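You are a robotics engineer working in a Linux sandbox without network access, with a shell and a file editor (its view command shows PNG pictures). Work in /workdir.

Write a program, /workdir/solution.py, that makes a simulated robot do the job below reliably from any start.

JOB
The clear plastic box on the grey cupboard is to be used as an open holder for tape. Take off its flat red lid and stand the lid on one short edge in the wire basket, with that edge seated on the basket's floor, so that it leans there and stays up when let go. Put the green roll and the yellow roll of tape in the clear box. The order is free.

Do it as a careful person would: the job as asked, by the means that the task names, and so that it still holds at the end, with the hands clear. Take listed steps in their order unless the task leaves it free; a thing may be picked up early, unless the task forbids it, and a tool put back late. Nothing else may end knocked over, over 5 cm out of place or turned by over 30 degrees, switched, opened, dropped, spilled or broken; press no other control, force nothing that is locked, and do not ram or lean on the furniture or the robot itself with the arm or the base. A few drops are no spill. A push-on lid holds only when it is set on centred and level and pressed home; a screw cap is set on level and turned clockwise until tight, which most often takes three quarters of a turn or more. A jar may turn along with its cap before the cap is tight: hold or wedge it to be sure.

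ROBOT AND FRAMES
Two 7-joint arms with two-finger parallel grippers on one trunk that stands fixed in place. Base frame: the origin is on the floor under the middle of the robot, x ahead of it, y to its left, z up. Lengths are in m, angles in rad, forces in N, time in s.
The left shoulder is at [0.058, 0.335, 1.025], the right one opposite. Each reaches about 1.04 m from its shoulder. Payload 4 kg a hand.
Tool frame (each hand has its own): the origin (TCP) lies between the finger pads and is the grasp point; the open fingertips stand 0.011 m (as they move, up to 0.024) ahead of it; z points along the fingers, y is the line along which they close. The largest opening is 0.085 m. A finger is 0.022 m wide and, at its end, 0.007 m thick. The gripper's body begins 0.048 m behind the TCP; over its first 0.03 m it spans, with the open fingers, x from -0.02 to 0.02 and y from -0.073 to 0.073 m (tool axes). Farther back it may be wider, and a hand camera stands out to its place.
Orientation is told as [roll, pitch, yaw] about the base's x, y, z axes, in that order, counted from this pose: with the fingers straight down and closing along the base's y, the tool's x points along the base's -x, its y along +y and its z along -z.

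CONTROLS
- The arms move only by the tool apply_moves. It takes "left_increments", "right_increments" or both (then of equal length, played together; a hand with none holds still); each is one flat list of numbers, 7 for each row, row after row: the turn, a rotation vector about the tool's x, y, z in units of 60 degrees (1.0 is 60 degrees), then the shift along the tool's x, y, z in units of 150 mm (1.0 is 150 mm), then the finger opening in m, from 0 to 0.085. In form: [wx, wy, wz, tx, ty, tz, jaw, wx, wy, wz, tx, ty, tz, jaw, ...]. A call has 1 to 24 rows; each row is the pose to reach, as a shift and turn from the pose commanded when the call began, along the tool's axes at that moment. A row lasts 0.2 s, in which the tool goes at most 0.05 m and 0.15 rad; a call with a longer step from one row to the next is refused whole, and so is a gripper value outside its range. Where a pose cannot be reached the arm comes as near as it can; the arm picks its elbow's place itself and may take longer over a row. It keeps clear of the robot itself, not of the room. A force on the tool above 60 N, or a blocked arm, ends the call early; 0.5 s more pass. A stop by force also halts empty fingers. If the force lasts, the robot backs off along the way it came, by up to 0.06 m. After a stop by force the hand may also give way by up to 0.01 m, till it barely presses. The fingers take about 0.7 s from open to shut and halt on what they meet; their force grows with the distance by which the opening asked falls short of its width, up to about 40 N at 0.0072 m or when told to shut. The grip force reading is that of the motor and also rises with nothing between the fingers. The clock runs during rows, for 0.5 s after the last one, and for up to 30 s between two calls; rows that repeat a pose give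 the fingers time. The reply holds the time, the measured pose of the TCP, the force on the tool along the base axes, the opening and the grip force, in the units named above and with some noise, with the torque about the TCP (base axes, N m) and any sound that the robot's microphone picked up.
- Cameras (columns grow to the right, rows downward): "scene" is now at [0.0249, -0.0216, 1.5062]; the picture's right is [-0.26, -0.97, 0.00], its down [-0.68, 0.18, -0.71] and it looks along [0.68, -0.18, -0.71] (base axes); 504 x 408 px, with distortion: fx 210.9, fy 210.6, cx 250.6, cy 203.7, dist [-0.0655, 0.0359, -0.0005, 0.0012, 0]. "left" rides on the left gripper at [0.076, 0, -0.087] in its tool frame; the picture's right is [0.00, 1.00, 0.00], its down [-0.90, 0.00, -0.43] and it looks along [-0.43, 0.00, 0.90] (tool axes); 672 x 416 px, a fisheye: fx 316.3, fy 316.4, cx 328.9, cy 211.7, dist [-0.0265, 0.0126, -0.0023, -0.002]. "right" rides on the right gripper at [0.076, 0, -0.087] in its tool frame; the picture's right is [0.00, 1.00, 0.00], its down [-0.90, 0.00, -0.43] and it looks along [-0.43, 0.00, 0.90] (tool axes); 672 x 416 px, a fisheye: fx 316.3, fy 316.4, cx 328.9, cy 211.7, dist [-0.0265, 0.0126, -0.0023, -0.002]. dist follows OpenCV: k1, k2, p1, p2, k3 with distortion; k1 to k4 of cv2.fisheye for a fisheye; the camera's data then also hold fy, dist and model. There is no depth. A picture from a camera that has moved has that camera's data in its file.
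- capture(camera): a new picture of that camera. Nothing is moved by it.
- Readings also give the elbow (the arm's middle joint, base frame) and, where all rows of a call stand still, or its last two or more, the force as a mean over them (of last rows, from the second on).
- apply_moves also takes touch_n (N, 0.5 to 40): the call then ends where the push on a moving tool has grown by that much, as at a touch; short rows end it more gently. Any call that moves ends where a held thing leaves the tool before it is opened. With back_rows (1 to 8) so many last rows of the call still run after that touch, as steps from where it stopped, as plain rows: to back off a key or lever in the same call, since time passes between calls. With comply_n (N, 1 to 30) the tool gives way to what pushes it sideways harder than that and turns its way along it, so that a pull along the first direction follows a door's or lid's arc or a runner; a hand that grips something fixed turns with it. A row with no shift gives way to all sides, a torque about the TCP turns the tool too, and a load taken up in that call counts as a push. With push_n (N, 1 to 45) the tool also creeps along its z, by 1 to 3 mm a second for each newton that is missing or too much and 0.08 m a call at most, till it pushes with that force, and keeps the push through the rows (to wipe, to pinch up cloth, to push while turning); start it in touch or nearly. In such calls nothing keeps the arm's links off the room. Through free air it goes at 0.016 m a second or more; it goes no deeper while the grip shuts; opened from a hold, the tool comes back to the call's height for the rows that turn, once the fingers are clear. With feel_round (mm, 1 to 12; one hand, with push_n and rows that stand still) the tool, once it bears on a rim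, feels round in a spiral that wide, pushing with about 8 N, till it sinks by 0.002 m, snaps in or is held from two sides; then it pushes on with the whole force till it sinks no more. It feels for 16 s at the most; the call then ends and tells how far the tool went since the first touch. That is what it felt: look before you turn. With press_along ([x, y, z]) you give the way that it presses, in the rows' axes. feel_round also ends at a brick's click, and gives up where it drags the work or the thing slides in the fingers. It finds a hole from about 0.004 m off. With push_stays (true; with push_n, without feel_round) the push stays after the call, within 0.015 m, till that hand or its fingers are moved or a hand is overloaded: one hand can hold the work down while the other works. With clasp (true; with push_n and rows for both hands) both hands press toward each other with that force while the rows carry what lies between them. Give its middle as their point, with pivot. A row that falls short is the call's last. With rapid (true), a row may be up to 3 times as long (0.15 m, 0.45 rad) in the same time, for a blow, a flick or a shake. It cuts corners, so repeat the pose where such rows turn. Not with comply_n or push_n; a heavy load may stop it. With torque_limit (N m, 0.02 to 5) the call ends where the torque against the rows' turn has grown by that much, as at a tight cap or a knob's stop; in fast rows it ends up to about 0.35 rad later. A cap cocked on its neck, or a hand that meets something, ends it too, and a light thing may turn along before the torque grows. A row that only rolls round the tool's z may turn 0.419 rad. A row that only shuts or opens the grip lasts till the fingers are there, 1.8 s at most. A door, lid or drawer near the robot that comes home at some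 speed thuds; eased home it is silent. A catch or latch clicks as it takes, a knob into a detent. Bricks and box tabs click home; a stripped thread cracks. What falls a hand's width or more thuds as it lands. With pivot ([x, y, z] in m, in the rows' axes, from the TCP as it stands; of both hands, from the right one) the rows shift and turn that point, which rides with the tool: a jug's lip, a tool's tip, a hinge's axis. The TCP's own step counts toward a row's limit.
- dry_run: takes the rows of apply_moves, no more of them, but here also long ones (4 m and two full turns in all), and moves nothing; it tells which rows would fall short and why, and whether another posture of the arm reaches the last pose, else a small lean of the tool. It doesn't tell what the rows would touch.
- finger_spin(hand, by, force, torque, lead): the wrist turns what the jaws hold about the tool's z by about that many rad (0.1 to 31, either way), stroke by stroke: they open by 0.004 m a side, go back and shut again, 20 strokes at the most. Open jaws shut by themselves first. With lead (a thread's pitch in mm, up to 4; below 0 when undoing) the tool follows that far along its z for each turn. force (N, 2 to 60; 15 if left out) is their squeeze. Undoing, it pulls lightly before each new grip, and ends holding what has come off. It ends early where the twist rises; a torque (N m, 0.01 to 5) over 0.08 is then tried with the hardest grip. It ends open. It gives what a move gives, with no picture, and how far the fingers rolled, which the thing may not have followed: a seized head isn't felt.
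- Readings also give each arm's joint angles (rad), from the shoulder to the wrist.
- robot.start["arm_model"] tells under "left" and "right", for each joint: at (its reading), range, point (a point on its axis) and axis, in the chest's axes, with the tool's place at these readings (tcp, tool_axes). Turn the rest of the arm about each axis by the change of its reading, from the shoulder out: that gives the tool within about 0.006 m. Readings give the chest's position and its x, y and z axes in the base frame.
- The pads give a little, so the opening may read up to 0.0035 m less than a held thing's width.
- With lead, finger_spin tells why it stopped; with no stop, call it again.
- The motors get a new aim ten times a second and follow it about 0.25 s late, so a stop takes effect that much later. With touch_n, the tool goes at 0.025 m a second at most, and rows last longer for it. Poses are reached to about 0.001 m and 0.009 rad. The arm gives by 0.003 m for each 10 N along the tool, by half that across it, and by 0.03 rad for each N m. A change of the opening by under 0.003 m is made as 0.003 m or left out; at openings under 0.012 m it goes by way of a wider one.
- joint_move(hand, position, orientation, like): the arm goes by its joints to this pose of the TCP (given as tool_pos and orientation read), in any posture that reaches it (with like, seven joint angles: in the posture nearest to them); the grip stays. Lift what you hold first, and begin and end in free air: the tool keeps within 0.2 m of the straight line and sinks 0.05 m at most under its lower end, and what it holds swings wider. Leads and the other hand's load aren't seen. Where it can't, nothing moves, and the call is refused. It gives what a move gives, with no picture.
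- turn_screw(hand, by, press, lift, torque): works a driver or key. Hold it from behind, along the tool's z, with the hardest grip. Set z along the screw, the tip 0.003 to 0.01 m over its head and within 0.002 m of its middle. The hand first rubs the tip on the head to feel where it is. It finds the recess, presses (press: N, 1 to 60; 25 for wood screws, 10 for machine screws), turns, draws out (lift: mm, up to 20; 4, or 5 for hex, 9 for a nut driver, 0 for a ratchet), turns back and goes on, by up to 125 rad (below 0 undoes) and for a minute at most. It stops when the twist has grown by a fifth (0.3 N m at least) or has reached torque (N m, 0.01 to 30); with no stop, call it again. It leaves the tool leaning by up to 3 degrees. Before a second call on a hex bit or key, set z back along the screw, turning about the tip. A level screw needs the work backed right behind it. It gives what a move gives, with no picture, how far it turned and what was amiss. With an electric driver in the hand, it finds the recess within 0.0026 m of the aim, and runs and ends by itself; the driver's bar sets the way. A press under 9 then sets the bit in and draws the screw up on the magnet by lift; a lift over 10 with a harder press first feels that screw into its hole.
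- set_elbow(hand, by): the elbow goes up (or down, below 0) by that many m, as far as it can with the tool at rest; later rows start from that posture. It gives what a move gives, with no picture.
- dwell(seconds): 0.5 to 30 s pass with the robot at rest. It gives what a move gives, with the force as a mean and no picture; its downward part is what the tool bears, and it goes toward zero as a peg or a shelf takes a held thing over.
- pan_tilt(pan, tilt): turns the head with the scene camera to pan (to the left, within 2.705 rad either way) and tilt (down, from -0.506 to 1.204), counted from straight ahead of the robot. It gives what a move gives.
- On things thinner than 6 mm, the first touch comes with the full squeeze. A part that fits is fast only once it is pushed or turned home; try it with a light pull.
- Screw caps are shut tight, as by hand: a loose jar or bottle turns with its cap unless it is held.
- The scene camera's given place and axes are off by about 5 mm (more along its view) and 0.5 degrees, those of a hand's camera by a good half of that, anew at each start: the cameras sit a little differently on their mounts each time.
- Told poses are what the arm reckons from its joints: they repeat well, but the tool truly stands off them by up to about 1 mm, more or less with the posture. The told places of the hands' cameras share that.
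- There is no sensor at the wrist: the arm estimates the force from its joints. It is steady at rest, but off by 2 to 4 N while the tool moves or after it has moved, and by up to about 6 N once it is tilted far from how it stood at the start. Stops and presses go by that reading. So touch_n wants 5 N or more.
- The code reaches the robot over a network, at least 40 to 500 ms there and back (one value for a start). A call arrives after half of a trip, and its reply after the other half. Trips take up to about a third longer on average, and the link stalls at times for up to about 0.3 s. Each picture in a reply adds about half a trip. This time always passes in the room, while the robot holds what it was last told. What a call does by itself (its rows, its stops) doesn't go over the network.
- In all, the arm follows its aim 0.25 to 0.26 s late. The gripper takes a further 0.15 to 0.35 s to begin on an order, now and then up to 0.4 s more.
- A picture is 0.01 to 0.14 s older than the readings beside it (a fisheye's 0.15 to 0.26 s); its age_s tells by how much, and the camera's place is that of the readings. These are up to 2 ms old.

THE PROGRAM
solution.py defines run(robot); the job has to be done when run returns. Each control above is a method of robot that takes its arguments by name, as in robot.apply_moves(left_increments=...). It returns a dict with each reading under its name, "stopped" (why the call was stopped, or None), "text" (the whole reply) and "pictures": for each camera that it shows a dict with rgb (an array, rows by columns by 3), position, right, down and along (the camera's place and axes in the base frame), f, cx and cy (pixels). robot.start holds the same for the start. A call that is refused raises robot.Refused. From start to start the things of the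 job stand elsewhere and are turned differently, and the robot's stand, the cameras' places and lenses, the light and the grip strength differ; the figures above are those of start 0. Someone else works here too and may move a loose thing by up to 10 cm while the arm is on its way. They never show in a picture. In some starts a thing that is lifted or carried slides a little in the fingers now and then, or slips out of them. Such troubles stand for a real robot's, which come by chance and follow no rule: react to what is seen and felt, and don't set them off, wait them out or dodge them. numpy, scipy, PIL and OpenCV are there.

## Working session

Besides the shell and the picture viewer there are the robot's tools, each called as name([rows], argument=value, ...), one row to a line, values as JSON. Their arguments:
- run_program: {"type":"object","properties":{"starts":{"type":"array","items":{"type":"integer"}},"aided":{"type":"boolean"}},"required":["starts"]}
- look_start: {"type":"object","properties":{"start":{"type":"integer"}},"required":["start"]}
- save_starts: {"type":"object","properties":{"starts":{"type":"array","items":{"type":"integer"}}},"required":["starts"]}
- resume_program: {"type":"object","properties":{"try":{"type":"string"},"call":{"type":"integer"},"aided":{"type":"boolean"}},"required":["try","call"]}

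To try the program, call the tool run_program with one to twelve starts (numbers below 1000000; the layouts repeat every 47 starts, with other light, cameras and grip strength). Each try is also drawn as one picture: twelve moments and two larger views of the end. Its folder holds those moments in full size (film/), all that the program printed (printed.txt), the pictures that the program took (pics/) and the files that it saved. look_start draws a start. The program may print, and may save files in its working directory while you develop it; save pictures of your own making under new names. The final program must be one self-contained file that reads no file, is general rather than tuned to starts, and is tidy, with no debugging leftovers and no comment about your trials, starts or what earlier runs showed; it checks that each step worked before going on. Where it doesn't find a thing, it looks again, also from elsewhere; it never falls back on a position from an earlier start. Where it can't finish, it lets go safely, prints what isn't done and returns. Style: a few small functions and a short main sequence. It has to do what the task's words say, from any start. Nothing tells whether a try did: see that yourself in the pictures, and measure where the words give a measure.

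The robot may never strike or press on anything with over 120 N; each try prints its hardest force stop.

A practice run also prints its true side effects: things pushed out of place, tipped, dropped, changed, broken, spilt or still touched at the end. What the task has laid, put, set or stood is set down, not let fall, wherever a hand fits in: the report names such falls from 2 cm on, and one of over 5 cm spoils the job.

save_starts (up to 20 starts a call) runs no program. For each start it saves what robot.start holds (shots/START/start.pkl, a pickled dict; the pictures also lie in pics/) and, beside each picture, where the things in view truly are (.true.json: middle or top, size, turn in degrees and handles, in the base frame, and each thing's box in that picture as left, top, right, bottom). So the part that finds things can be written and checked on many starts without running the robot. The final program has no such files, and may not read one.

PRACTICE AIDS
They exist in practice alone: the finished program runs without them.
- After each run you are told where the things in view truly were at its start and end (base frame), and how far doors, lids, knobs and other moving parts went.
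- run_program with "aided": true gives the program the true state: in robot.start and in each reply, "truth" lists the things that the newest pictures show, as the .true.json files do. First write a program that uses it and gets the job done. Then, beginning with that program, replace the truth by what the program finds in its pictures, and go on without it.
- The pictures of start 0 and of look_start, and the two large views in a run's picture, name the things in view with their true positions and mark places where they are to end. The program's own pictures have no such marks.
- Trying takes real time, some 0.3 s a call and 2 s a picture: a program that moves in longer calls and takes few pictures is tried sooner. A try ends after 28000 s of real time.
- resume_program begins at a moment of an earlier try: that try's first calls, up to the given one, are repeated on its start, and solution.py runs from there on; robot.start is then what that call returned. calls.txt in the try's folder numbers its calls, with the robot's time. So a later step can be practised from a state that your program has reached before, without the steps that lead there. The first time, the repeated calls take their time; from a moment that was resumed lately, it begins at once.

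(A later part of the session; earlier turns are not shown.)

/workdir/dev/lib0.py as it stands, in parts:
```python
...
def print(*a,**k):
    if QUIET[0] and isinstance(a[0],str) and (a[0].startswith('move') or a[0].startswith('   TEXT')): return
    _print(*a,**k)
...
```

run_program(starts=[2021,2025,2026,2027,2029,2030,2033,2035,2036,2039,2040,2042])

```text
start 2021: the program ran to its end; ended at 461 s after 247 calls; force stops 0; side effects: none; picture: runs/065_start2021/film.png
truly, at the start (base frame, m): store box middle [0.849, -0.03, 0.83], turned 45.0 degrees; lid middle [0.849, -0.03, 0.859], turned 45.0 degrees; wire basket middle [1.012, 0.067, 0.83], turned 124.0 degrees; insulating tape middle [0.673, 0.058, 0.809], turned -8.0 degrees; insulating tape middle [0.707, -0.272, 0.809], turned -174.0 degrees
truly, at the end (base frame, m): store box middle [0.819, -0.055, 0.83], turned 44.0 degrees; lid middle [0.99, 0.086, 0.901], turned -145.0 degrees; wire basket middle [1.014, 0.066, 0.83], turned 124.0 degrees; insulating tape middle [0.848, -0.03, 0.813], turned -74.0 degrees; insulating tape middle [0.792, -0.079, 0.813], turned 104.0 degrees; buffed ring middle [0.837, 0.14, 0.801], turned 155.0 degrees; buffed ring middle [0.869, 0.155, 0.801], turned 55.0 degrees; buffed ring middle [0.884, 0.189, 0.801], turned -45.0 degrees; cleaner timer dial middle [1.0, 0.257, 0.862], turned to 0.0 degrees (shut 0.0, open 150.0); cleaner lid middle [1.094, 0.221, 0.926], turned to -0.0 degrees (shut 0.0, open 105.0); cleaner start key middle [1.058, 0.3, 0.856], slid to -0.0 (shut 0.0, open 0.002); ultrasonic cleaner middle [1.088, 0.227, 0.861], turned -135.0 degrees
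truly, parts that move: cleaner lid turns from 0 (shut) to 105 (open) degrees: -0 at the start, -0 to -0 on the way, -0 at the end; cleaner timer dial turns from 0 (shut) to 150 (open) degrees: 0 at the start, 0 to 0 on the way, 0 at the end; cleaner start key slides from 0 (shut) to 2 (open) mm: -0 at the start, -0 to -0 on the way, -0 at the end; right low cupboard door turns from 0 (shut) to 108 (open) degrees: 0 at the start, 0 to 0 on the way, 0 at the end; top drawer slides from 0 (shut) to 315 (open) mm: 0 at the start, 0 to 0 on the way, 0 at the end
Trouble: the lid is not between the fingers
The job is done.

start 2025: the program ran to its end; ended at 363 s after 204 calls; force stops 0; side effects: none; picture: runs/065_start2025/film.png
truly, at the start (base frame, m): store box middle [0.835, 0.049, 0.83], turned 48.0 degrees; lid middle [0.835, 0.049, 0.859], turned 48.0 degrees; wire basket middle [0.91, 0.183, 0.83], turned -132.0 degrees; insulating tape middle [0.756, 0.138, 0.809], turned 37.0 degrees; insulating tape middle [0.624, 0.089, 0.809], turned -94.0 degrees
truly, at the end (base frame, m): store box middle [0.813, 0.028, 0.83], turned 48.0 degrees; lid middle [0.936, 0.196, 0.901], turned 130.0 degrees; wire basket middle [0.911, 0.182, 0.83], turned -131.0 degrees; insulating tape middle [0.84, 0.056, 0.813], turned 30.0 degrees; insulating tape middle [0.787, 0.004, 0.813], turned -135.0 degrees; buffed ring middle [0.815, 0.218, 0.801], turned 158.0 degrees; buffed ring middle [0.846, 0.235, 0.801], turned 58.0 degrees; buffed ring middle [0.859, 0.269, 0.801], turned -42.0 degrees; cleaner timer dial middle [0.972, 0.342, 0.862], turned to 0.0 degrees (shut 0.0, open 150.0); cleaner lid middle [1.067, 0.311, 0.926], turned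 to -0.0 degrees (shut 0.0, open 105.0); ultrasonic cleaner middle [1.061, 0.317, 0.861], turned -132.0 degrees; cleaner start key middle [1.028, 0.389, 0.856], slid to -0.0 (shut 0.0, open 0.002)
truly, parts that move: cleaner lid turns from 0 (shut) to 105 (open) degrees: -0 at the start, -0 to -0 on the way, -0 at the end; cleaner timer dial turns from 0 (shut) to 150 (open) degrees: 0 at the start, 0 to 0 on the way, 0 at the end; cleaner start key slides from 0 (shut) to 2 (open) mm: -0 at the start, -0 to -0 on the way, -0 at the end; right low cupboard door turns from 0 (shut) to 108 (open) degrees: 0 at the start, 0 to 0 on the way, 0 at the end
The job is done.

start 2026: the program ran to its end; ended at 479 s after 227 calls; force stops 0; side effects: none; picture: runs/065_start2026/film.png
truly, at the start (base frame, m): store box middle [0.818, -0.073, 0.83], turned 41.0 degrees; lid middle [0.818, -0.073, 0.859], turned 41.0 degrees; wire basket middle [0.97, -0.127, 0.83], turned -23.0 degrees; insulating tape middle [0.736, 0.06, 0.809], turned 87.0 degrees; insulating tape middle [0.592, -0.267, 0.809], turned 35.0 degrees
truly, at the end (base frame, m): store box middle [0.795, -0.092, 0.83], turned 40.0 degrees; lid middle [0.942, -0.126, 0.9], turned -99.0 degrees; wire basket middle [0.971, -0.128, 0.83], turned -23.0 degrees; insulating tape middle [0.826, -0.068, 0.813], turned 27.0 degrees; insulating tape middle [0.767, -0.112, 0.813], turned -170.0 degrees; buffed ring middle [0.82, 0.097, 0.801], turned 151.0 degrees; buffed ring middle [0.853, 0.109, 0.801], turned 51.0 degrees; buffed ring middle [0.871, 0.142, 0.801], turned -49.0 degrees; cleaner timer dial middle [0.993, 0.2, 0.862], turned to 0.0 degrees (shut 0.0, open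 150.0); cleaner lid middle [1.083, 0.156, 0.926], turned to -0.0 degrees (shut 0.0, open 105.0); ultrasonic cleaner middle [1.077, 0.162, 0.861], turned -139.0 degrees; cleaner start key middle [1.054, 0.238, 0.856], slid to -0.0 (shut 0.0, open 0.002)
truly, parts that move: cleaner timer dial turns from 0 (shut) to 150 (open) degrees: 0 at the start, 0 to 0 on the way, 0 at the end; cleaner lid turns from 0 (shut) to 105 (open) degrees: -0 at the start, -0 to -0 on the way, -0 at the end; cleaner start key slides from 0 (shut) to 2 (open) mm: -0 at the start, -0 to -0 on the way, -0 at the end; top drawer slides from 0 (shut) to 315 (open) mm: 0 at the start, 0 to 0 on the way, 0 at the end; second drawer slides from 0 (shut) to 315 (open) mm: 0 at the start, 0 to 0 on the way, 0 at the end; right low cupboard door turns from 0 (shut) to 108 (open) degrees: 0 at the start, 0 to 0 on the way, 0 at the end
The job is done.

start 2027: the program ran to its end; ended at 706 s after 311 calls; force stops 0; side effects: none; picture: runs/065_start2027/film.png
truly, at the start (base frame, m): store box middle [0.741, 0.055, 0.83], turned 50.0 degrees; lid middle [0.741, 0.055, 0.859], turned 50.0 degrees; wire basket middle [0.857, 0.014, 0.83], turned -133.0 degrees; insulating tape middle [0.688, -0.067, 0.809], turned 47.0 degrees; insulating tape middle [0.519, -0.05, 0.809], turned -113.0 degrees
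truly, at the end (base frame, m): store box middle [0.74, 0.057, 0.83], turned 50.0 degrees; lid middle [0.83, -0.001, 0.901], turned -49.0 degrees; wire basket middle [0.857, 0.014, 0.83], turned -134.0 degrees; insulating tape middle [0.764, 0.084, 0.813], turned 54.0 degrees; insulating tape middle [0.72, 0.03, 0.813], turned -141.0 degrees; buffed ring middle [0.716, 0.223, 0.801], turned 160.0 degrees; buffed ring middle [0.746, 0.241, 0.801], turned 60.0 degrees; buffed ring middle [0.759, 0.275, 0.801], turned -40.0 degrees; cleaner timer dial middle [0.87, 0.352, 0.862], turned to 0.0 degrees (shut 0.0, open 150.0); cleaner lid middle [0.966, 0.324, 0.926], turned to -0.0 degrees (shut 0.0, open 105.0); cleaner start key middle [0.924, 0.4, 0.856], slid to -0.0 (shut 0.0, open 0.002); ultrasonic cleaner middle [0.959, 0.329, 0.861], turned -130.0 degrees
truly, parts that move: cleaner timer dial turns from 0 (shut) to 150 (open) degrees: 0 at the start, 0 to 0 on the way, 0 at the end; cleaner lid turns from 0 (shut) to 105 (open) degrees: -0 at the start, -0 to -0 on the way, -0 at the end; cleaner start key slides from 0 (shut) to 2 (open) mm: -0 at the start, -0 to -0 on the way, -0 at the end; right low cupboard door turns from 0 (shut) to 108 (open) degrees: 0 at the start, 0 to 0 on the way, 0 at the end; top drawer slides from 0 (shut) to 315 (open) mm: 0 at the start, 0 to 0 on the way, 0 at the end
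Trouble: the fingers missed the green roll
Trouble: the box is not felt
The job is done.

start 2029: the program ran to its end; ended at 392 s after 217 calls; force stops 0; side effects: none; picture: runs/065_start2029/film.png
truly, at the start (base frame, m): store box middle [0.838, 0.06, 0.83], turned 50.0 degrees; lid middle [0.838, 0.06, 0.859], turned 50.0 degrees; wire basket middle [0.973, 0.013, 0.83], turned 5.0 degrees; insulating tape middle [0.746, 0.166, 0.809], turned 110.0 degrees; insulating tape middle [0.813, -0.119, 0.809], turned 161.0 degrees
truly, at the end (base frame, m): store box middle [0.82, 0.039, 0.83], turned 50.0 degrees; lid middle [0.944, 0.019, 0.901], turned 91.0 degrees; wire basket middle [0.973, 0.012, 0.83], turned 6.0 degrees; insulating tape middle [0.846, 0.067, 0.813], turned 90.0 degrees; insulating tape middle [0.8, 0.01, 0.813], turned 160.0 degrees; buffed ring middle [0.812, 0.228, 0.801], turned 160.0 degrees; buffed ring middle [0.842, 0.246, 0.801], turned 60.0 degrees; buffed ring middle [0.855, 0.281, 0.801], turned -40.0 degrees; cleaner timer dial middle [0.965, 0.359, 0.862], turned to 0.0 degrees (shut 0.0, open 150.0); cleaner lid middle [1.061, 0.331, 0.926], turned to -0.0 degrees (shut 0.0, open 105.0); ultrasonic cleaner middle [1.054, 0.336, 0.861], turned -130.0 degrees; cleaner start key middle [1.019, 0.407, 0.856], slid to -0.0 (shut 0.0, open 0.002)
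truly, parts that move: cleaner timer dial turns from 0 (shut) to 150 (open) degrees: 0 at the start, 0 to 0 on the way, 0 at the end; cleaner lid turns from 0 (shut) to 105 (open) degrees: -0 at the start, -0 to -0 on the way, -0 at the end; cleaner start key slides from 0 (shut) to 2 (open) mm: -0 at the start, -0 to -0 on the way, -0 at the end; right low cupboard door turns from 0 (shut) to 108 (open) degrees: 0 at the start, 0 to 0 on the way, 0 at the end
The job is done.

start 2030: the program ran to its end; ended at 486 s after 252 calls; force stops 0; side effects: none; picture: runs/065_start2030/film.png
truly, at the start (base frame, m): store box middle [0.756, 0.041, 0.83], turned 50.0 degrees; lid middle [0.756, 0.041, 0.859], turned 50.0 degrees; wire basket middle [0.828, 0.177, 0.83], turned -130.0 degrees; insulating tape middle [0.868, 0.01, 0.809], turned -45.0 degrees; insulating tape middle [0.443, -0.041, 0.809], turned 170.0 degrees; buffed ring middle [0.732, 0.209, 0.801], turned 160.0 degrees
truly, at the end (base frame, m): store box middle [0.755, 0.042, 0.83], turned 50.0 degrees; lid middle [0.854, 0.192, 0.901], turned 140.0 degrees; wire basket middle [0.829, 0.175, 0.83], turned -130.0 degrees; insulating tape middle [0.781, 0.068, 0.813], turned -55.0 degrees; insulating tape middle [0.736, 0.015, 0.813], turned 137.0 degrees; buffed ring middle [0.732, 0.209, 0.801], turned 160.0 degrees; buffed ring middle [0.762, 0.227, 0.801], turned 60.0 degrees; buffed ring middle [0.775, 0.262, 0.801], turned -40.0 degrees; cleaner timer dial middle [0.885, 0.338, 0.862], turned to 0.0 degrees (shut 0.0, open 150.0); cleaner lid middle [0.981, 0.31, 0.926], turned to -0.0 degrees (shut 0.0, open 105.0); cleaner start key middle [0.94, 0.386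, 0.856], slid to -0.0 (shut 0.0, open 0.002); ultrasonic cleaner middle [0.975, 0.315, 0.861], turned -130.0 degrees
truly, parts that move: cleaner timer dial turns from 0 (shut) to 150 (open) degrees: 0 at the start, 0 to 0 on the way, 0 at the end; cleaner lid turns from 0 (shut) to 105 (open) degrees: -0 at the start, -0 to -0 on the way, -0 at the end; cleaner start key slides from 0 (shut) to 2 (open) mm: -0 at the start, -0 to -0 on the way, -0 at the end; right low cupboard door turns from 0 (shut) to 108 (open) degrees: 0 at the start, 0 to 0 on the way, 0 at the end; top drawer slides from 0 (shut) to 315 (open) mm: 0 at the start, 0 to 0 on the way, 0 at the end
Trouble: the fingers missed the yellow roll
The job is done.

start 2033: the program ran to its end; ended at 340 s after 186 calls; force stops 0; side effects: none; picture: runs/065_start2033/film.png
truly, at the start (base frame, m): store box middle [0.8, 0.043, 0.83], turned 47.0 degrees; lid middle [0.8, 0.043, 0.859], turned 47.0 degrees; wire basket middle [0.926, 0.137, 0.83], turned 129.0 degrees; insulating tape middle [0.633, 0.061, 0.809], turned 24.0 degrees; insulating tape middle [0.566, -0.169, 0.809], turned -58.0 degrees
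truly, at the end (base frame, m): store box middle [0.797, 0.051, 0.83], turned 52.0 degrees; lid middle [0.9, 0.153, 0.9], turned -129.0 degrees; wire basket middle [0.925, 0.137, 0.83], turned 129.0 degrees; insulating tape middle [0.822, 0.081, 0.813], turned 31.0 degrees; insulating tape middle [0.772, 0.022, 0.813], turned -64.0 degrees; buffed ring middle [0.784, 0.212, 0.801], turned 157.0 degrees; buffed ring middle [0.815, 0.228, 0.801], turned 57.0 degrees; buffed ring middle [0.83, 0.262, 0.801], turned -43.0 degrees; cleaner timer dial middle [0.944, 0.333, 0.862], turned to 0.0 degrees (shut 0.0, open 150.0); cleaner lid middle [1.039, 0.299, 0.926], turned to -0.0 degrees (shut 0.0, open 105.0); ultrasonic cleaner middle [1.032, 0.305, 0.861], turned -133.0 degrees; cleaner start key middle [1.001, 0.378, 0.856], slid to -0.0 (shut 0.0, open 0.002)
truly, parts that move: cleaner timer dial turns from 0 (shut) to 150 (open) degrees: 0 at the start, 0 to 0 on the way, 0 at the end; cleaner lid turns from 0 (shut) to 105 (open) degrees: -0 at the start, -0 to -0 on the way, -0 at the end; cleaner start key slides from 0 (shut) to 2 (open) mm: -0 at the start, -0 to -0 on the way, -0 at the end; right low cupboard door turns from 0 (shut) to 108 (open) degrees: 0 at the start, 0 to 0 on the way, 0 at the end; top drawer slides from 0 (shut) to 315 (open) mm: 0 at the start, 0 to 0 on the way, 0 at the end
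The job is done.

start 2035: the program ran to its end; ended at 729 s after 339 calls; force stops 0; side effects: none; picture: runs/065_start2035/film.png
truly, at the start (base frame, m): store box middle [0.798, 0.0, 0.83], turned 47.0 degrees; lid middle [0.798, 0.0, 0.859], turned 47.0 degrees; wire basket middle [0.877, 0.132, 0.83], turned -133.0 degrees; insulating tape middle [0.618, -0.05, 0.809], turned -164.0 degrees; insulating tape middle [0.601, -0.24, 0.809], turned -104.0 degrees
truly, at the end (base frame, m): store box middle [0.776, -0.023, 0.83], turned 46.0 degrees; lid middle [0.902, 0.144, 0.901], turned -49.0 degrees; wire basket middle [0.877, 0.129, 0.83], turned -132.0 degrees; insulating tape middle [0.801, 0.001, 0.813], turned -160.0 degrees; insulating tape middle [0.75, -0.047, 0.813], turned 46.0 degrees; buffed ring middle [0.783, 0.169, 0.801], turned 157.0 degrees; buffed ring middle [0.814, 0.185, 0.801], turned 57.0 degrees; buffed ring middle [0.828, 0.219, 0.801], turned -43.0 degrees; cleaner timer dial middle [0.943, 0.29, 0.862], turned to 0.0 degrees (shut 0.0, open 150.0); cleaner lid middle [1.037, 0.256, 0.926], turned to -0.0 degrees (shut 0.0, open 105.0); cleaner start key middle [1.0, 0.335, 0.856], slid to -0.0 (shut 0.0, open 0.002); ultrasonic cleaner middle [1.031, 0.262, 0.861], turned -133.0 degrees
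truly, parts that move: cleaner timer dial turns from 0 (shut) to 150 (open) degrees: 0 at the start, 0 to 0 on the way, 0 at the end; cleaner lid turns from 0 (shut) to 105 (open) degrees: -0 at the start, -0 to -0 on the way, -0 at the end; cleaner start key slides from 0 (shut) to 2 (open) mm: -0 at the start, -0 to -0 on the way, -0 at the end; right low cupboard door turns from 0 (shut) to 108 (open) degrees: 0 at the start, 0 to 0 on the way, 0 at the end; top drawer slides from 0 (shut) to 315 (open) mm: 0 at the start, 0 to 0 on the way, 0 at the end; second drawer slides from 0 (shut) to 315 (open) mm: 0 at the start, 0 to 0 on the way, 0 at the end
Trouble: the left hand did not get there: stopped in row 9 (left hand): the held thing left the tool; the commanded pose is now the measured one
Trouble: the lid is not between the fingers
Trouble: the right hand did not get there: stopped in row 6 (right hand): the held thing left the tool; the commanded pose is now the measured one
The job is done.

start 2036: the program ran to its end; ended at 421 s after 206 calls; force stops 0; side effects: none; picture: runs/065_start2036/film.png
truly, at the start (base frame, m): store box middle [0.798, 0.026, 0.83], turned 46.0 degrees; lid middle [0.798, 0.026, 0.859], turned 46.0 degrees; wire basket middle [0.871, 0.351, 0.83], turned -111.0 degrees; insulating tape middle [0.615, -0.087, 0.809], turned -133.0 degrees; insulating tape middle [0.705, 0.12, 0.809], turned -60.0 degrees
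truly, at the end (base frame, m): store box middle [0.793, 0.025, 0.83], turned 45.0 degrees; lid middle [0.87, 0.382, 0.9], turned -16.0 degrees; wire basket middle [0.869, 0.352, 0.83], turned -110.0 degrees; insulating tape middle [0.82, 0.053, 0.813], turned -122.0 degrees; insulating tape middle [0.765, -0.002, 0.813], turned -118.0 degrees; buffed ring middle [0.784, 0.195, 0.801], turned 156.0 degrees; buffed ring middle [0.815, 0.211, 0.801], turned 56.0 degrees; buffed ring middle [0.83, 0.245, 0.801], turned -44.0 degrees; cleaner timer dial middle [0.945, 0.315, 0.862], turned to 0.0 degrees (shut 0.0, open 150.0); cleaner lid middle [1.039, 0.28, 0.926], turned to -0.0 degrees (shut 0.0, open 105.0); ultrasonic cleaner middle [1.032, 0.286, 0.861], turned -134.0 degrees
truly, parts that move: cleaner timer dial turns from 0 (shut) to 150 (open) degrees: 0 at the start, 0 to 0 on the way, 0 at the end; cleaner lid turns from 0 (shut) to 105 (open) degrees: -0 at the start, -0 to -0 on the way, -0 at the end; cleaner start key slides from 0 (shut) to 2 (open) mm: -0 at the start, -0 to -0 on the way, -0 at the end; right low cupboard door turns from 0 (shut) to 108 (open) degrees: 0 at the start, 0 to 0 on the way, 0 at the end; top drawer slides from 0 (shut) to 315 (open) mm: 0 at the start, 0 to 0 on the way, 0 at the end
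The job is done.

start 2039: the program ran to its end; ended at 543 s after 281 calls; force stops 0; side effects: none; picture: runs/065_start2039/film.png
truly, at the start (base frame, m): store box middle [0.813, 0.024, 0.83], turned 50.0 degrees; lid middle [0.813, 0.024, 0.859], turned 50.0 degrees; wire basket middle [0.93, -0.053, 0.83], turned -146.0 degrees; insulating tape middle [0.559, 0.006, 0.809], turned -45.0 degrees; insulating tape middle [0.78, -0.156, 0.809], turned -16.0 degrees
truly, at the end (base frame, m): store box middle [0.786, -0.002, 0.83], turned 49.0 degrees; lid middle [0.902, -0.058, 0.9], turned -70.0 degrees; wire basket middle [0.93, -0.05, 0.83], turned -146.0 degrees; insulating tape middle [0.812, 0.026, 0.813], turned -109.0 degrees; insulating tape middle [0.762, -0.03, 0.813], turned -99.0 degrees; buffed ring middle [0.789, 0.192, 0.801], turned 160.0 degrees; buffed ring middle [0.819, 0.209, 0.801], turned 60.0 degrees; buffed ring middle [0.832, 0.244, 0.801], turned -40.0 degrees; cleaner timer dial middle [0.943, 0.32, 0.862], turned to 0.0 degrees (shut 0.0, open 150.0); cleaner lid middle [1.039, 0.291, 0.926], turned to -0.0 degrees (shut 0.0, open 105.0); cleaner start key middle [0.998, 0.368, 0.856], slid to -0.0 (shut 0.0, open 0.002); ultrasonic cleaner middle [1.032, 0.297, 0.861], turned -130.0 degrees
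truly, parts that move: cleaner timer dial turns from 0 (shut) to 150 (open) degrees: 0 at the start, 0 to 0 on the way, 0 at the end; cleaner lid turns from 0 (shut) to 105 (open) degrees: -0 at the start, -0 to -0 on the way, -0 at the end; cleaner start key slides from 0 (shut) to 2 (open) mm: -0 at the start, -0 to -0 on the way, -0 at the end; top drawer slides from 0 (shut) to 315 (open) mm: 0 at the start, 0 to 0 on the way, 0 at the end; right low cupboard door turns from 0 (shut) to 108 (open) degrees: 0 at the start, 0 to 0 on the way, 0 at the end
Trouble: the right hand did not get there: stopped in row 18 (right hand): the force on the tool changed by as much as was asked; the commanded pose now lies on the row's line, as far along as the tool got
Trouble: the right hand did not get there: stopped in row 4 (right hand): the held thing left the tool; the commanded pose is now the measured one
The job is done.

start 2040: the program ran to its end; ended at 658 s after 293 calls; force stops 0; side effects: none; picture: runs/065_start2040/film.png
truly, at the start (base frame, m): store box middle [0.838, -0.029, 0.83], turned 42.0 degrees; lid middle [0.838, -0.029, 0.859], turned 42.0 degrees; wire basket middle [0.927, 0.097, 0.83], turned -138.0 degrees; insulating tape middle [0.713, -0.135, 0.809], turned 114.0 degrees; insulating tape middle [0.58, -0.067, 0.809], turned -8.0 degrees
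truly, at the end (base frame, m): store box middle [0.805, -0.05, 0.83], turned 45.0 degrees; lid middle [0.9, 0.087, 0.9], turned 123.0 degrees; wire basket middle [0.927, 0.098, 0.83], turned -137.0 degrees; insulating tape middle [0.833, -0.024, 0.813], turned 112.0 degrees; insulating tape middle [0.781, -0.077, 0.813], turned -132.0 degrees; buffed ring middle [0.835, 0.141, 0.801], turned 152.0 degrees; buffed ring middle [0.867, 0.155, 0.801], turned 52.0 degrees; buffed ring middle [0.884, 0.188, 0.801], turned -48.0 degrees; cleaner timer dial middle [1.004, 0.25, 0.862], turned to 0.0 degrees (shut 0.0, open 150.0); cleaner lid middle [1.095, 0.209, 0.926], turned to -0.0 degrees (shut 0.0, open 105.0); ultrasonic cleaner middle [1.089, 0.215, 0.861], turned -138.0 degrees; cleaner start key middle [1.064, 0.291, 0.856], slid to -0.0 (shut 0.0, open 0.002)
truly, parts that move: cleaner timer dial turns from 0 (shut) to 150 (open) degrees: 0 at the start, 0 to 0 on the way, 0 at the end; cleaner lid turns from 0 (shut) to 105 (open) degrees: -0 at the start, -0 to -0 on the way, -0 at the end; cleaner start key slides from 0 (shut) to 2 (open) mm: -0 at the start, -0 to -0 on the way, -0 at the end; right low cupboard door turns from 0 (shut) to 108 (open) degrees: 0 at the start, 0 to 0 on the way, 0 at the end; top drawer slides from 0 (shut) to 315 (open) mm: 0 at the start, 0 to 0 on the way, 0 at the end
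Trouble: the right arm was stopped
Trouble: the lid is not between the fingers
The job is done.

start 2042: the program ran to its end; ended at 346 s after 188 calls; force stops 0; side effects: none; picture: runs/065_start2042/film.png
truly, at the start (base frame, m): store box middle [0.801, -0.045, 0.83], turned 43.0 degrees; lid middle [0.801, -0.045, 0.859], turned 43.0 degrees; wire basket middle [0.996, -0.08, 0.83], turned -109.0 degrees; insulating tape middle [0.877, 0.069, 0.809], turned -44.0 degrees; insulating tape middle [0.571, -0.006, 0.809], turned -121.0 degrees
truly, at the end (base frame, m): store box middle [0.797, -0.047, 0.83], turned 42.0 degrees; lid middle [0.977, -0.103, 0.901], turned -25.0 degrees; wire basket middle [0.995, -0.079, 0.83], turned -109.0 degrees; insulating tape middle [0.824, -0.027, 0.813], turned -61.0 degrees; insulating tape middle [0.773, -0.07, 0.813], turned 136.0 degrees; buffed ring middle [0.796, 0.124, 0.801], turned 153.0 degrees; buffed ring middle [0.829, 0.138, 0.801], turned 53.0 degrees; buffed ring middle [0.845, 0.171, 0.801], turned -47.0 degrees; cleaner timer dial middle [0.964, 0.234, 0.862], turned to 0.0 degrees (shut 0.0, open 150.0); cleaner lid middle [1.056, 0.194, 0.926], turned to -0.0 degrees (shut 0.0, open 105.0); ultrasonic cleaner middle [1.05, 0.2, 0.861], turned -137.0 degrees; cleaner start key middle [1.024, 0.275, 0.856], slid to -0.0 (shut 0.0, open 0.002)
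truly, parts that move: cleaner lid turns from 0 (shut) to 105 (open) degrees: -0 at the start, -0 to -0 on the way, -0 at the end; cleaner timer dial turns from 0 (shut) to 150 (open) degrees: 0 at the start, 0 to 0 on the way, 0 at the end; cleaner start key slides from 0 (shut) to 2 (open) mm: -0 at the start, -0 to -0 on the way, -0 at the end; right low cupboard door turns from 0 (shut) to 108 (open) degrees: 0 at the start, 0 to 0 on the way, 0 at the end
The job is done.
```

```bash
cd /workdir && cat > /tmp/m.py <<'EOF'
import glob,json,sys,numpy as np,cv2
from PIL import Image
tiles=[]
for d in sorted(sum((glob.glob(f'runs/{r}_*') for r in sys.argv[1:]),[])):
    im=np.array(Image.open(sorted(glob.glob(d+'/pics/*_left.png'))[-1]).convert('RGB')); f=im.astype(int)
    m=((f[...,0]>1.8*f[...,1])&(f[...,0]>1.8*f[...,2])&(f[...,0]>60)).astype(np.uint8)
    n,l,st,c=cv2.connectedComponentsWithStats(m); i=1+st[1:,4].argmax(); x=int(np.clip((c[i][0]+380)/2-150,0,372))
    t=cv2.resize(im[0:260,x:x+300],(255,221),interpolation=cv2.INTER_AREA).copy(); cv2.putText(t,d.split('start')[1],(3,14),0,.5,(255,255,255),1); tiles.append(t)
while len(tiles)%6: tiles.append(tiles[0]*0)
Image.fromarray(np.vstack([np.hstack(tiles[i:i+6]) for i in range(0,len(tiles),6)])).save('/workdir/ends.png')
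EOF
python /tmp/m.py 064 065; for r in 064_start1031 065_start2040; do awk '{printf "%s:%s:%s ", $1, int($2), substr($4,1,1)}' runs/$r/calls.txt | cut -c560-1080; echo; ls runs/$r/film | tr '\n' ' '; echo; done
```

```text
 70:133:a 71:135:a 72:137:a 73:138:a 74:139:a 75:142:a 76:143:d 77:143:c 78:144:d 79:145:c 80:147:a 81:150:j 82:151:j 83:152:a 84:155:a 85:157:a 86:161:j 87:165:j 88:167:a 89:171:j 90:172:a 91:175:j 92:178:j 93:179:a 94:182:j 95:185:j 96:185:a 97:186:d 98:187:c 99:188:d 100:188:c 101:193:a 102:195:j 103:198:j 104:199:a 105:202:j 106:206:j 107:207:a 108:208:a 109:211:j 110:213:j 111:216:j 112:216:a 113:218:d 114:218:c 115:219:d 116:219:c 117:223:a 118:227:a 119:229:a 120:233:a 121:234:d 122:234:c 123:235:d 124:235:c 

00_0s.png 01_23s.png 02_46s.png 03_69s.png 04_96s.png 05_124s.png 06_171s.png 07_217s.png 08_270s.png 09_342s.png 10_422s.png 11_511s.png 
:a 69:155:a 70:157:a 71:160:a 72:162:a 73:165:a 74:166:a 75:168:a 76:171:a 77:172:d 78:173:c 79:174:d 80:175:c 81:177:a 82:181:j 83:185:j 84:188:a 85:189:d 86:191:a 87:194:j 88:197:j 89:200:j 90:202:a 91:205:a 92:208:a 93:211:j 94:214:j 95:218:j 96:220:a 97:223:j 98:226:j 99:230:j 100:231:a 101:234:j 102:237:j 103:238:a 104:242:j 105:244:j 106:246:a 107:247:d 108:247:c 109:249:d 110:249:c 111:256:a 112:259:j 113:262:j 114:263:a 115:269:j 116:274:j 117:276:a 118:278:a 119:281:j 120:283:j 121:284:a 122:286:d 123:286:c

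00_0s.png 01_24s.png 02_65s.png 03_89s.png 04_114s.png 05_146s.png 06_208s.png 07_262s.png 08_329s.png 09_413s.png 10_567s.png 11_658s.png 
```

View /workdir/ends.png

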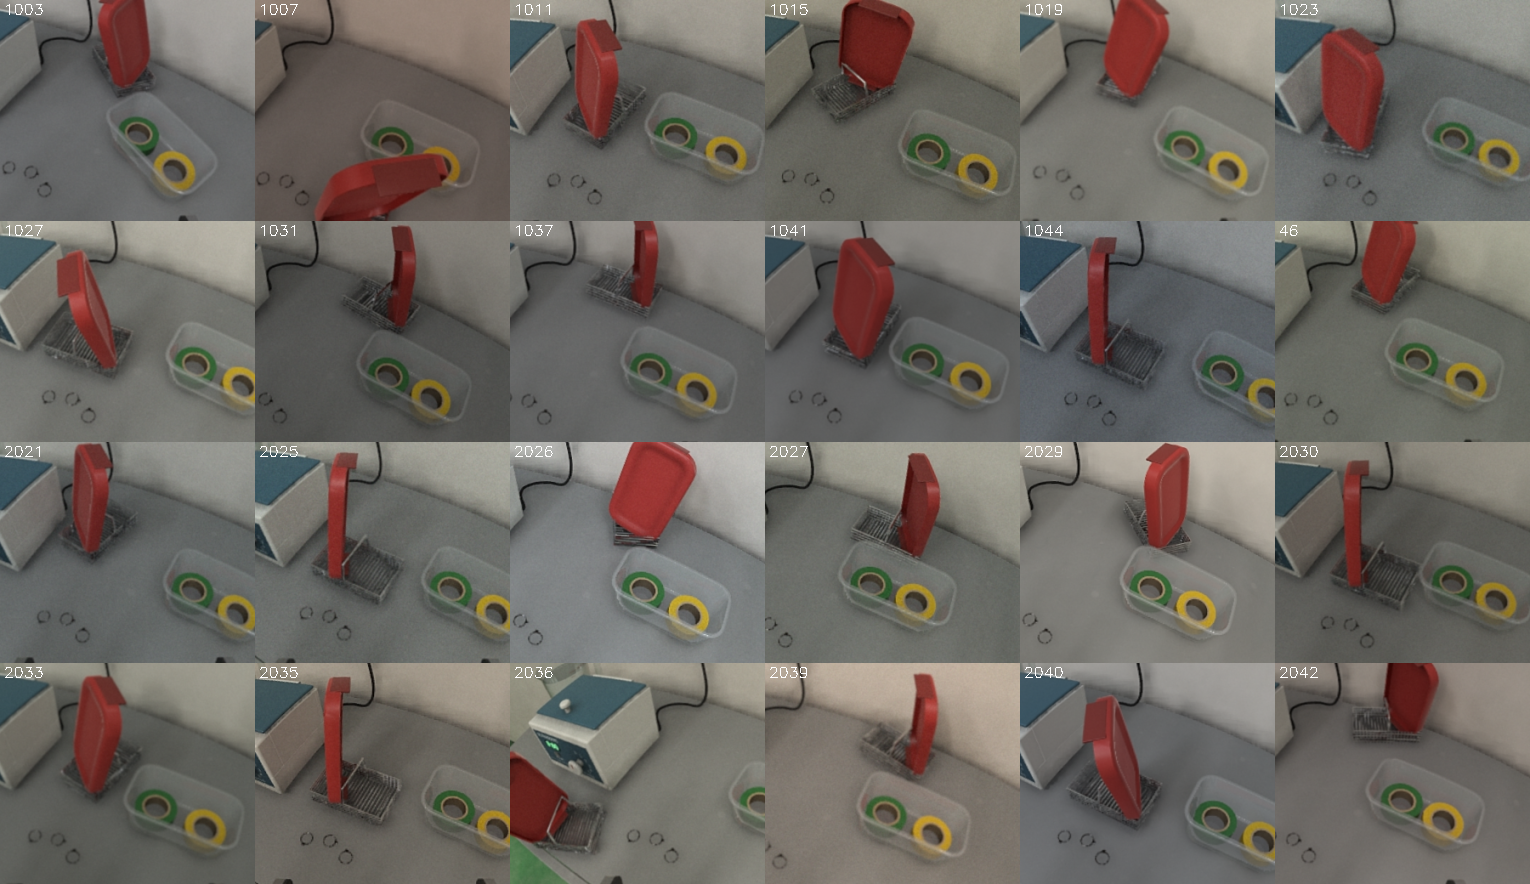

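```bash
cd /workdir && cat > solution.py <<'EOF'
def run(robot):
    s = robot.start
    print({k: s.get(k) for k in ("t", "stopped", "heard", "left_tool_pos", "left_grip_width", "right_tool_pos", "right_grip_width", "right_wrist_force", "right_elbow")})
EOF
sed -n 82,92p runs/065_start2040/calls.txt | tr '\n' ';'
```

```text
82 181.5 s joint_move;83 185.3 s joint_move;84 188.6 s apply_moves;85 189.0 s dry_run;86 191.0 s apply_moves;87 194.3 s joint_move;88 197.6 s joint_move;89 200.6 s joint_move;90 202.4 s apply_moves;91 205.8 s apply_moves;92 208.2 s apply_moves;
```

resume_program(try="064_start1031", call=82)

```text
start 1031: the program ran to its end; ended at 151 s after 0 calls; force stops 0; side effects: none; picture: runs/066_start1031/film.png
truly, at the start (base frame, m): store box middle [0.823, -0.049, 0.83], turned 41.0 degrees; lid middle [0.823, -0.049, 0.859], turned 41.0 degrees; wire basket middle [0.966, -0.102, 0.83], turned 32.0 degrees; insulating tape middle [0.694, 0.006, 0.809], turned -90.0 degrees; insulating tape middle [0.707, -0.124, 0.809], turned -111.0 degrees
truly, at the end (base frame, m): store box middle [0.801, -0.068, 0.83], turned 40.0 degrees; lid middle [0.869, -0.084, 0.857], turned 68.0 degrees; wire basket middle [0.966, -0.102, 0.83], turned 32.0 degrees; insulating tape middle [0.694, 0.006, 0.809], turned -90.0 degrees; insulating tape middle [0.545, -0.105, 0.809], turned 178.0 degrees; buffed ring middle [0.858, 0.134, 0.801], turned 51.0 degrees; buffed ring middle [0.876, 0.166, 0.801], turned -49.0 degrees; cleaner timer dial middle [0.997, 0.225, 0.862], turned to 0.0 degrees (shut 0.0, open 150.0); ultrasonic cleaner plug middle [1.149, -0.043, 0.98], turned -139.0 degrees; ultrasonic cleaner cord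 middle [1.133, 0.01, 0.836]; cleaner lid middle [1.087, 0.181, 0.926], turned to -0.0 degrees (shut 0.0, open 105.0); ultrasonic cleaner middle [1.081, 0.188, 0.861], turned -139.0 degrees
truly, parts that move: cleaner lid turns from 0 (shut) to 105 (open) degrees: -0 at the start, -0 to -0 on the way, -0 at the end; right low cupboard door turns from 0 (shut) to 108 (open) degrees: 0 at the start, 0 to 0 on the way, 0 at the end; top drawer slides from 0 (shut) to 315 (open) mm: 0 at the start, 0 to 0 on the way, 0 at the end; cleaner timer dial turns from 0 (shut) to 150 (open) degrees: 0 at the start, 0 to 0 on the way, 0 at the end
{'t': 151.3, 'stopped': 'stopped (left hand): the held thing left the tool; the commanded pose is now the measured one', 'heard': None, 'left_tool_pos': [0.7714, -0.0276, 0.9332], 'left_grip_width': 0.0, 'right_tool_pos': [0.6678, -0.3526, 1.1258], 'right_grip_width': 0.0853, 'right_wrist_force': [2.7, 0.3, -1.2], 'right_elbow': [0.1422, -0.345, 1.4371]}
```

resume_program(try="065_start2040", call=89)

```text
start 2040: the program ran to its end; ended at 201 s after 0 calls; force stops 0; side effects: none; picture: runs/067_start2040/film.png
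truly, at the start (base frame, m): store box middle [0.838, -0.029, 0.83], turned 42.0 degrees; lid middle [0.838, -0.029, 0.859], turned 42.0 degrees; wire basket middle [0.927, 0.097, 0.83], turned -138.0 degrees; insulating tape middle [0.713, -0.135, 0.809], turned 114.0 degrees; insulating tape middle [0.58, -0.067, 0.809], turned -8.0 degrees
truly, at the end (base frame, m): store box middle [0.816, -0.047, 0.83], turned 42.0 degrees; lid middle [0.869, -0.1, 0.839], turned 45.0 degrees; wire basket middle [0.927, 0.097, 0.83], turned -138.0 degrees; insulating tape middle [0.779, -0.274, 0.809], turned 63.0 degrees; insulating tape middle [0.58, -0.067, 0.809], turned -8.0 degrees; buffed ring middle [0.884, 0.188, 0.801], turned -48.0 degrees; cleaner timer dial middle [1.004, 0.25, 0.862], turned to 0.0 degrees (shut 0.0, open 150.0); cleaner lid middle [1.095, 0.209, 0.926], turned to -0.0 degrees (shut 0.0, open 105.0); ultrasonic cleaner middle [1.089, 0.215, 0.861], turned -138.0 degrees; ultrasonic cleaner plug middle [1.163, -0.013, 0.98], turned -138.0 degrees; ultrasonic cleaner cord middle [1.146, 0.039, 0.836]
truly, parts that move: cleaner timer dial turns from 0 (shut) to 150 (open) degrees: 0 at the start, 0 to 0 on the way, 0 at the end; cleaner lid turns from 0 (shut) to 105 (open) degrees: -0 at the start, -0 to -0 on the way, -0 at the end; right low cupboard door turns from 0 (shut) to 108 (open) degrees: 0 at the start, 0 to 0 on the way, 0 at the end
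{'t': 200.6, 'stopped': 'stopped (left hand): the held thing left the tool; the commanded pose is now the measured one', 'heard': None, 'left_tool_pos': [0.7152, 0.009, 0.9421], 'left_grip_width': 0.0, 'right_tool_pos': [0.6499, -0.0655, 1.1158], 'right_grip_width': 0.0853, 'right_wrist_force': [-1.5, 4.7, 0.1], 'right_elbow': [0.259, -0.1978, 1.371]}
```

```bash
cd /workdir && cp dev/final_064.py solution.py && wc -l solution.py
```

```text
1515 solution.py
```

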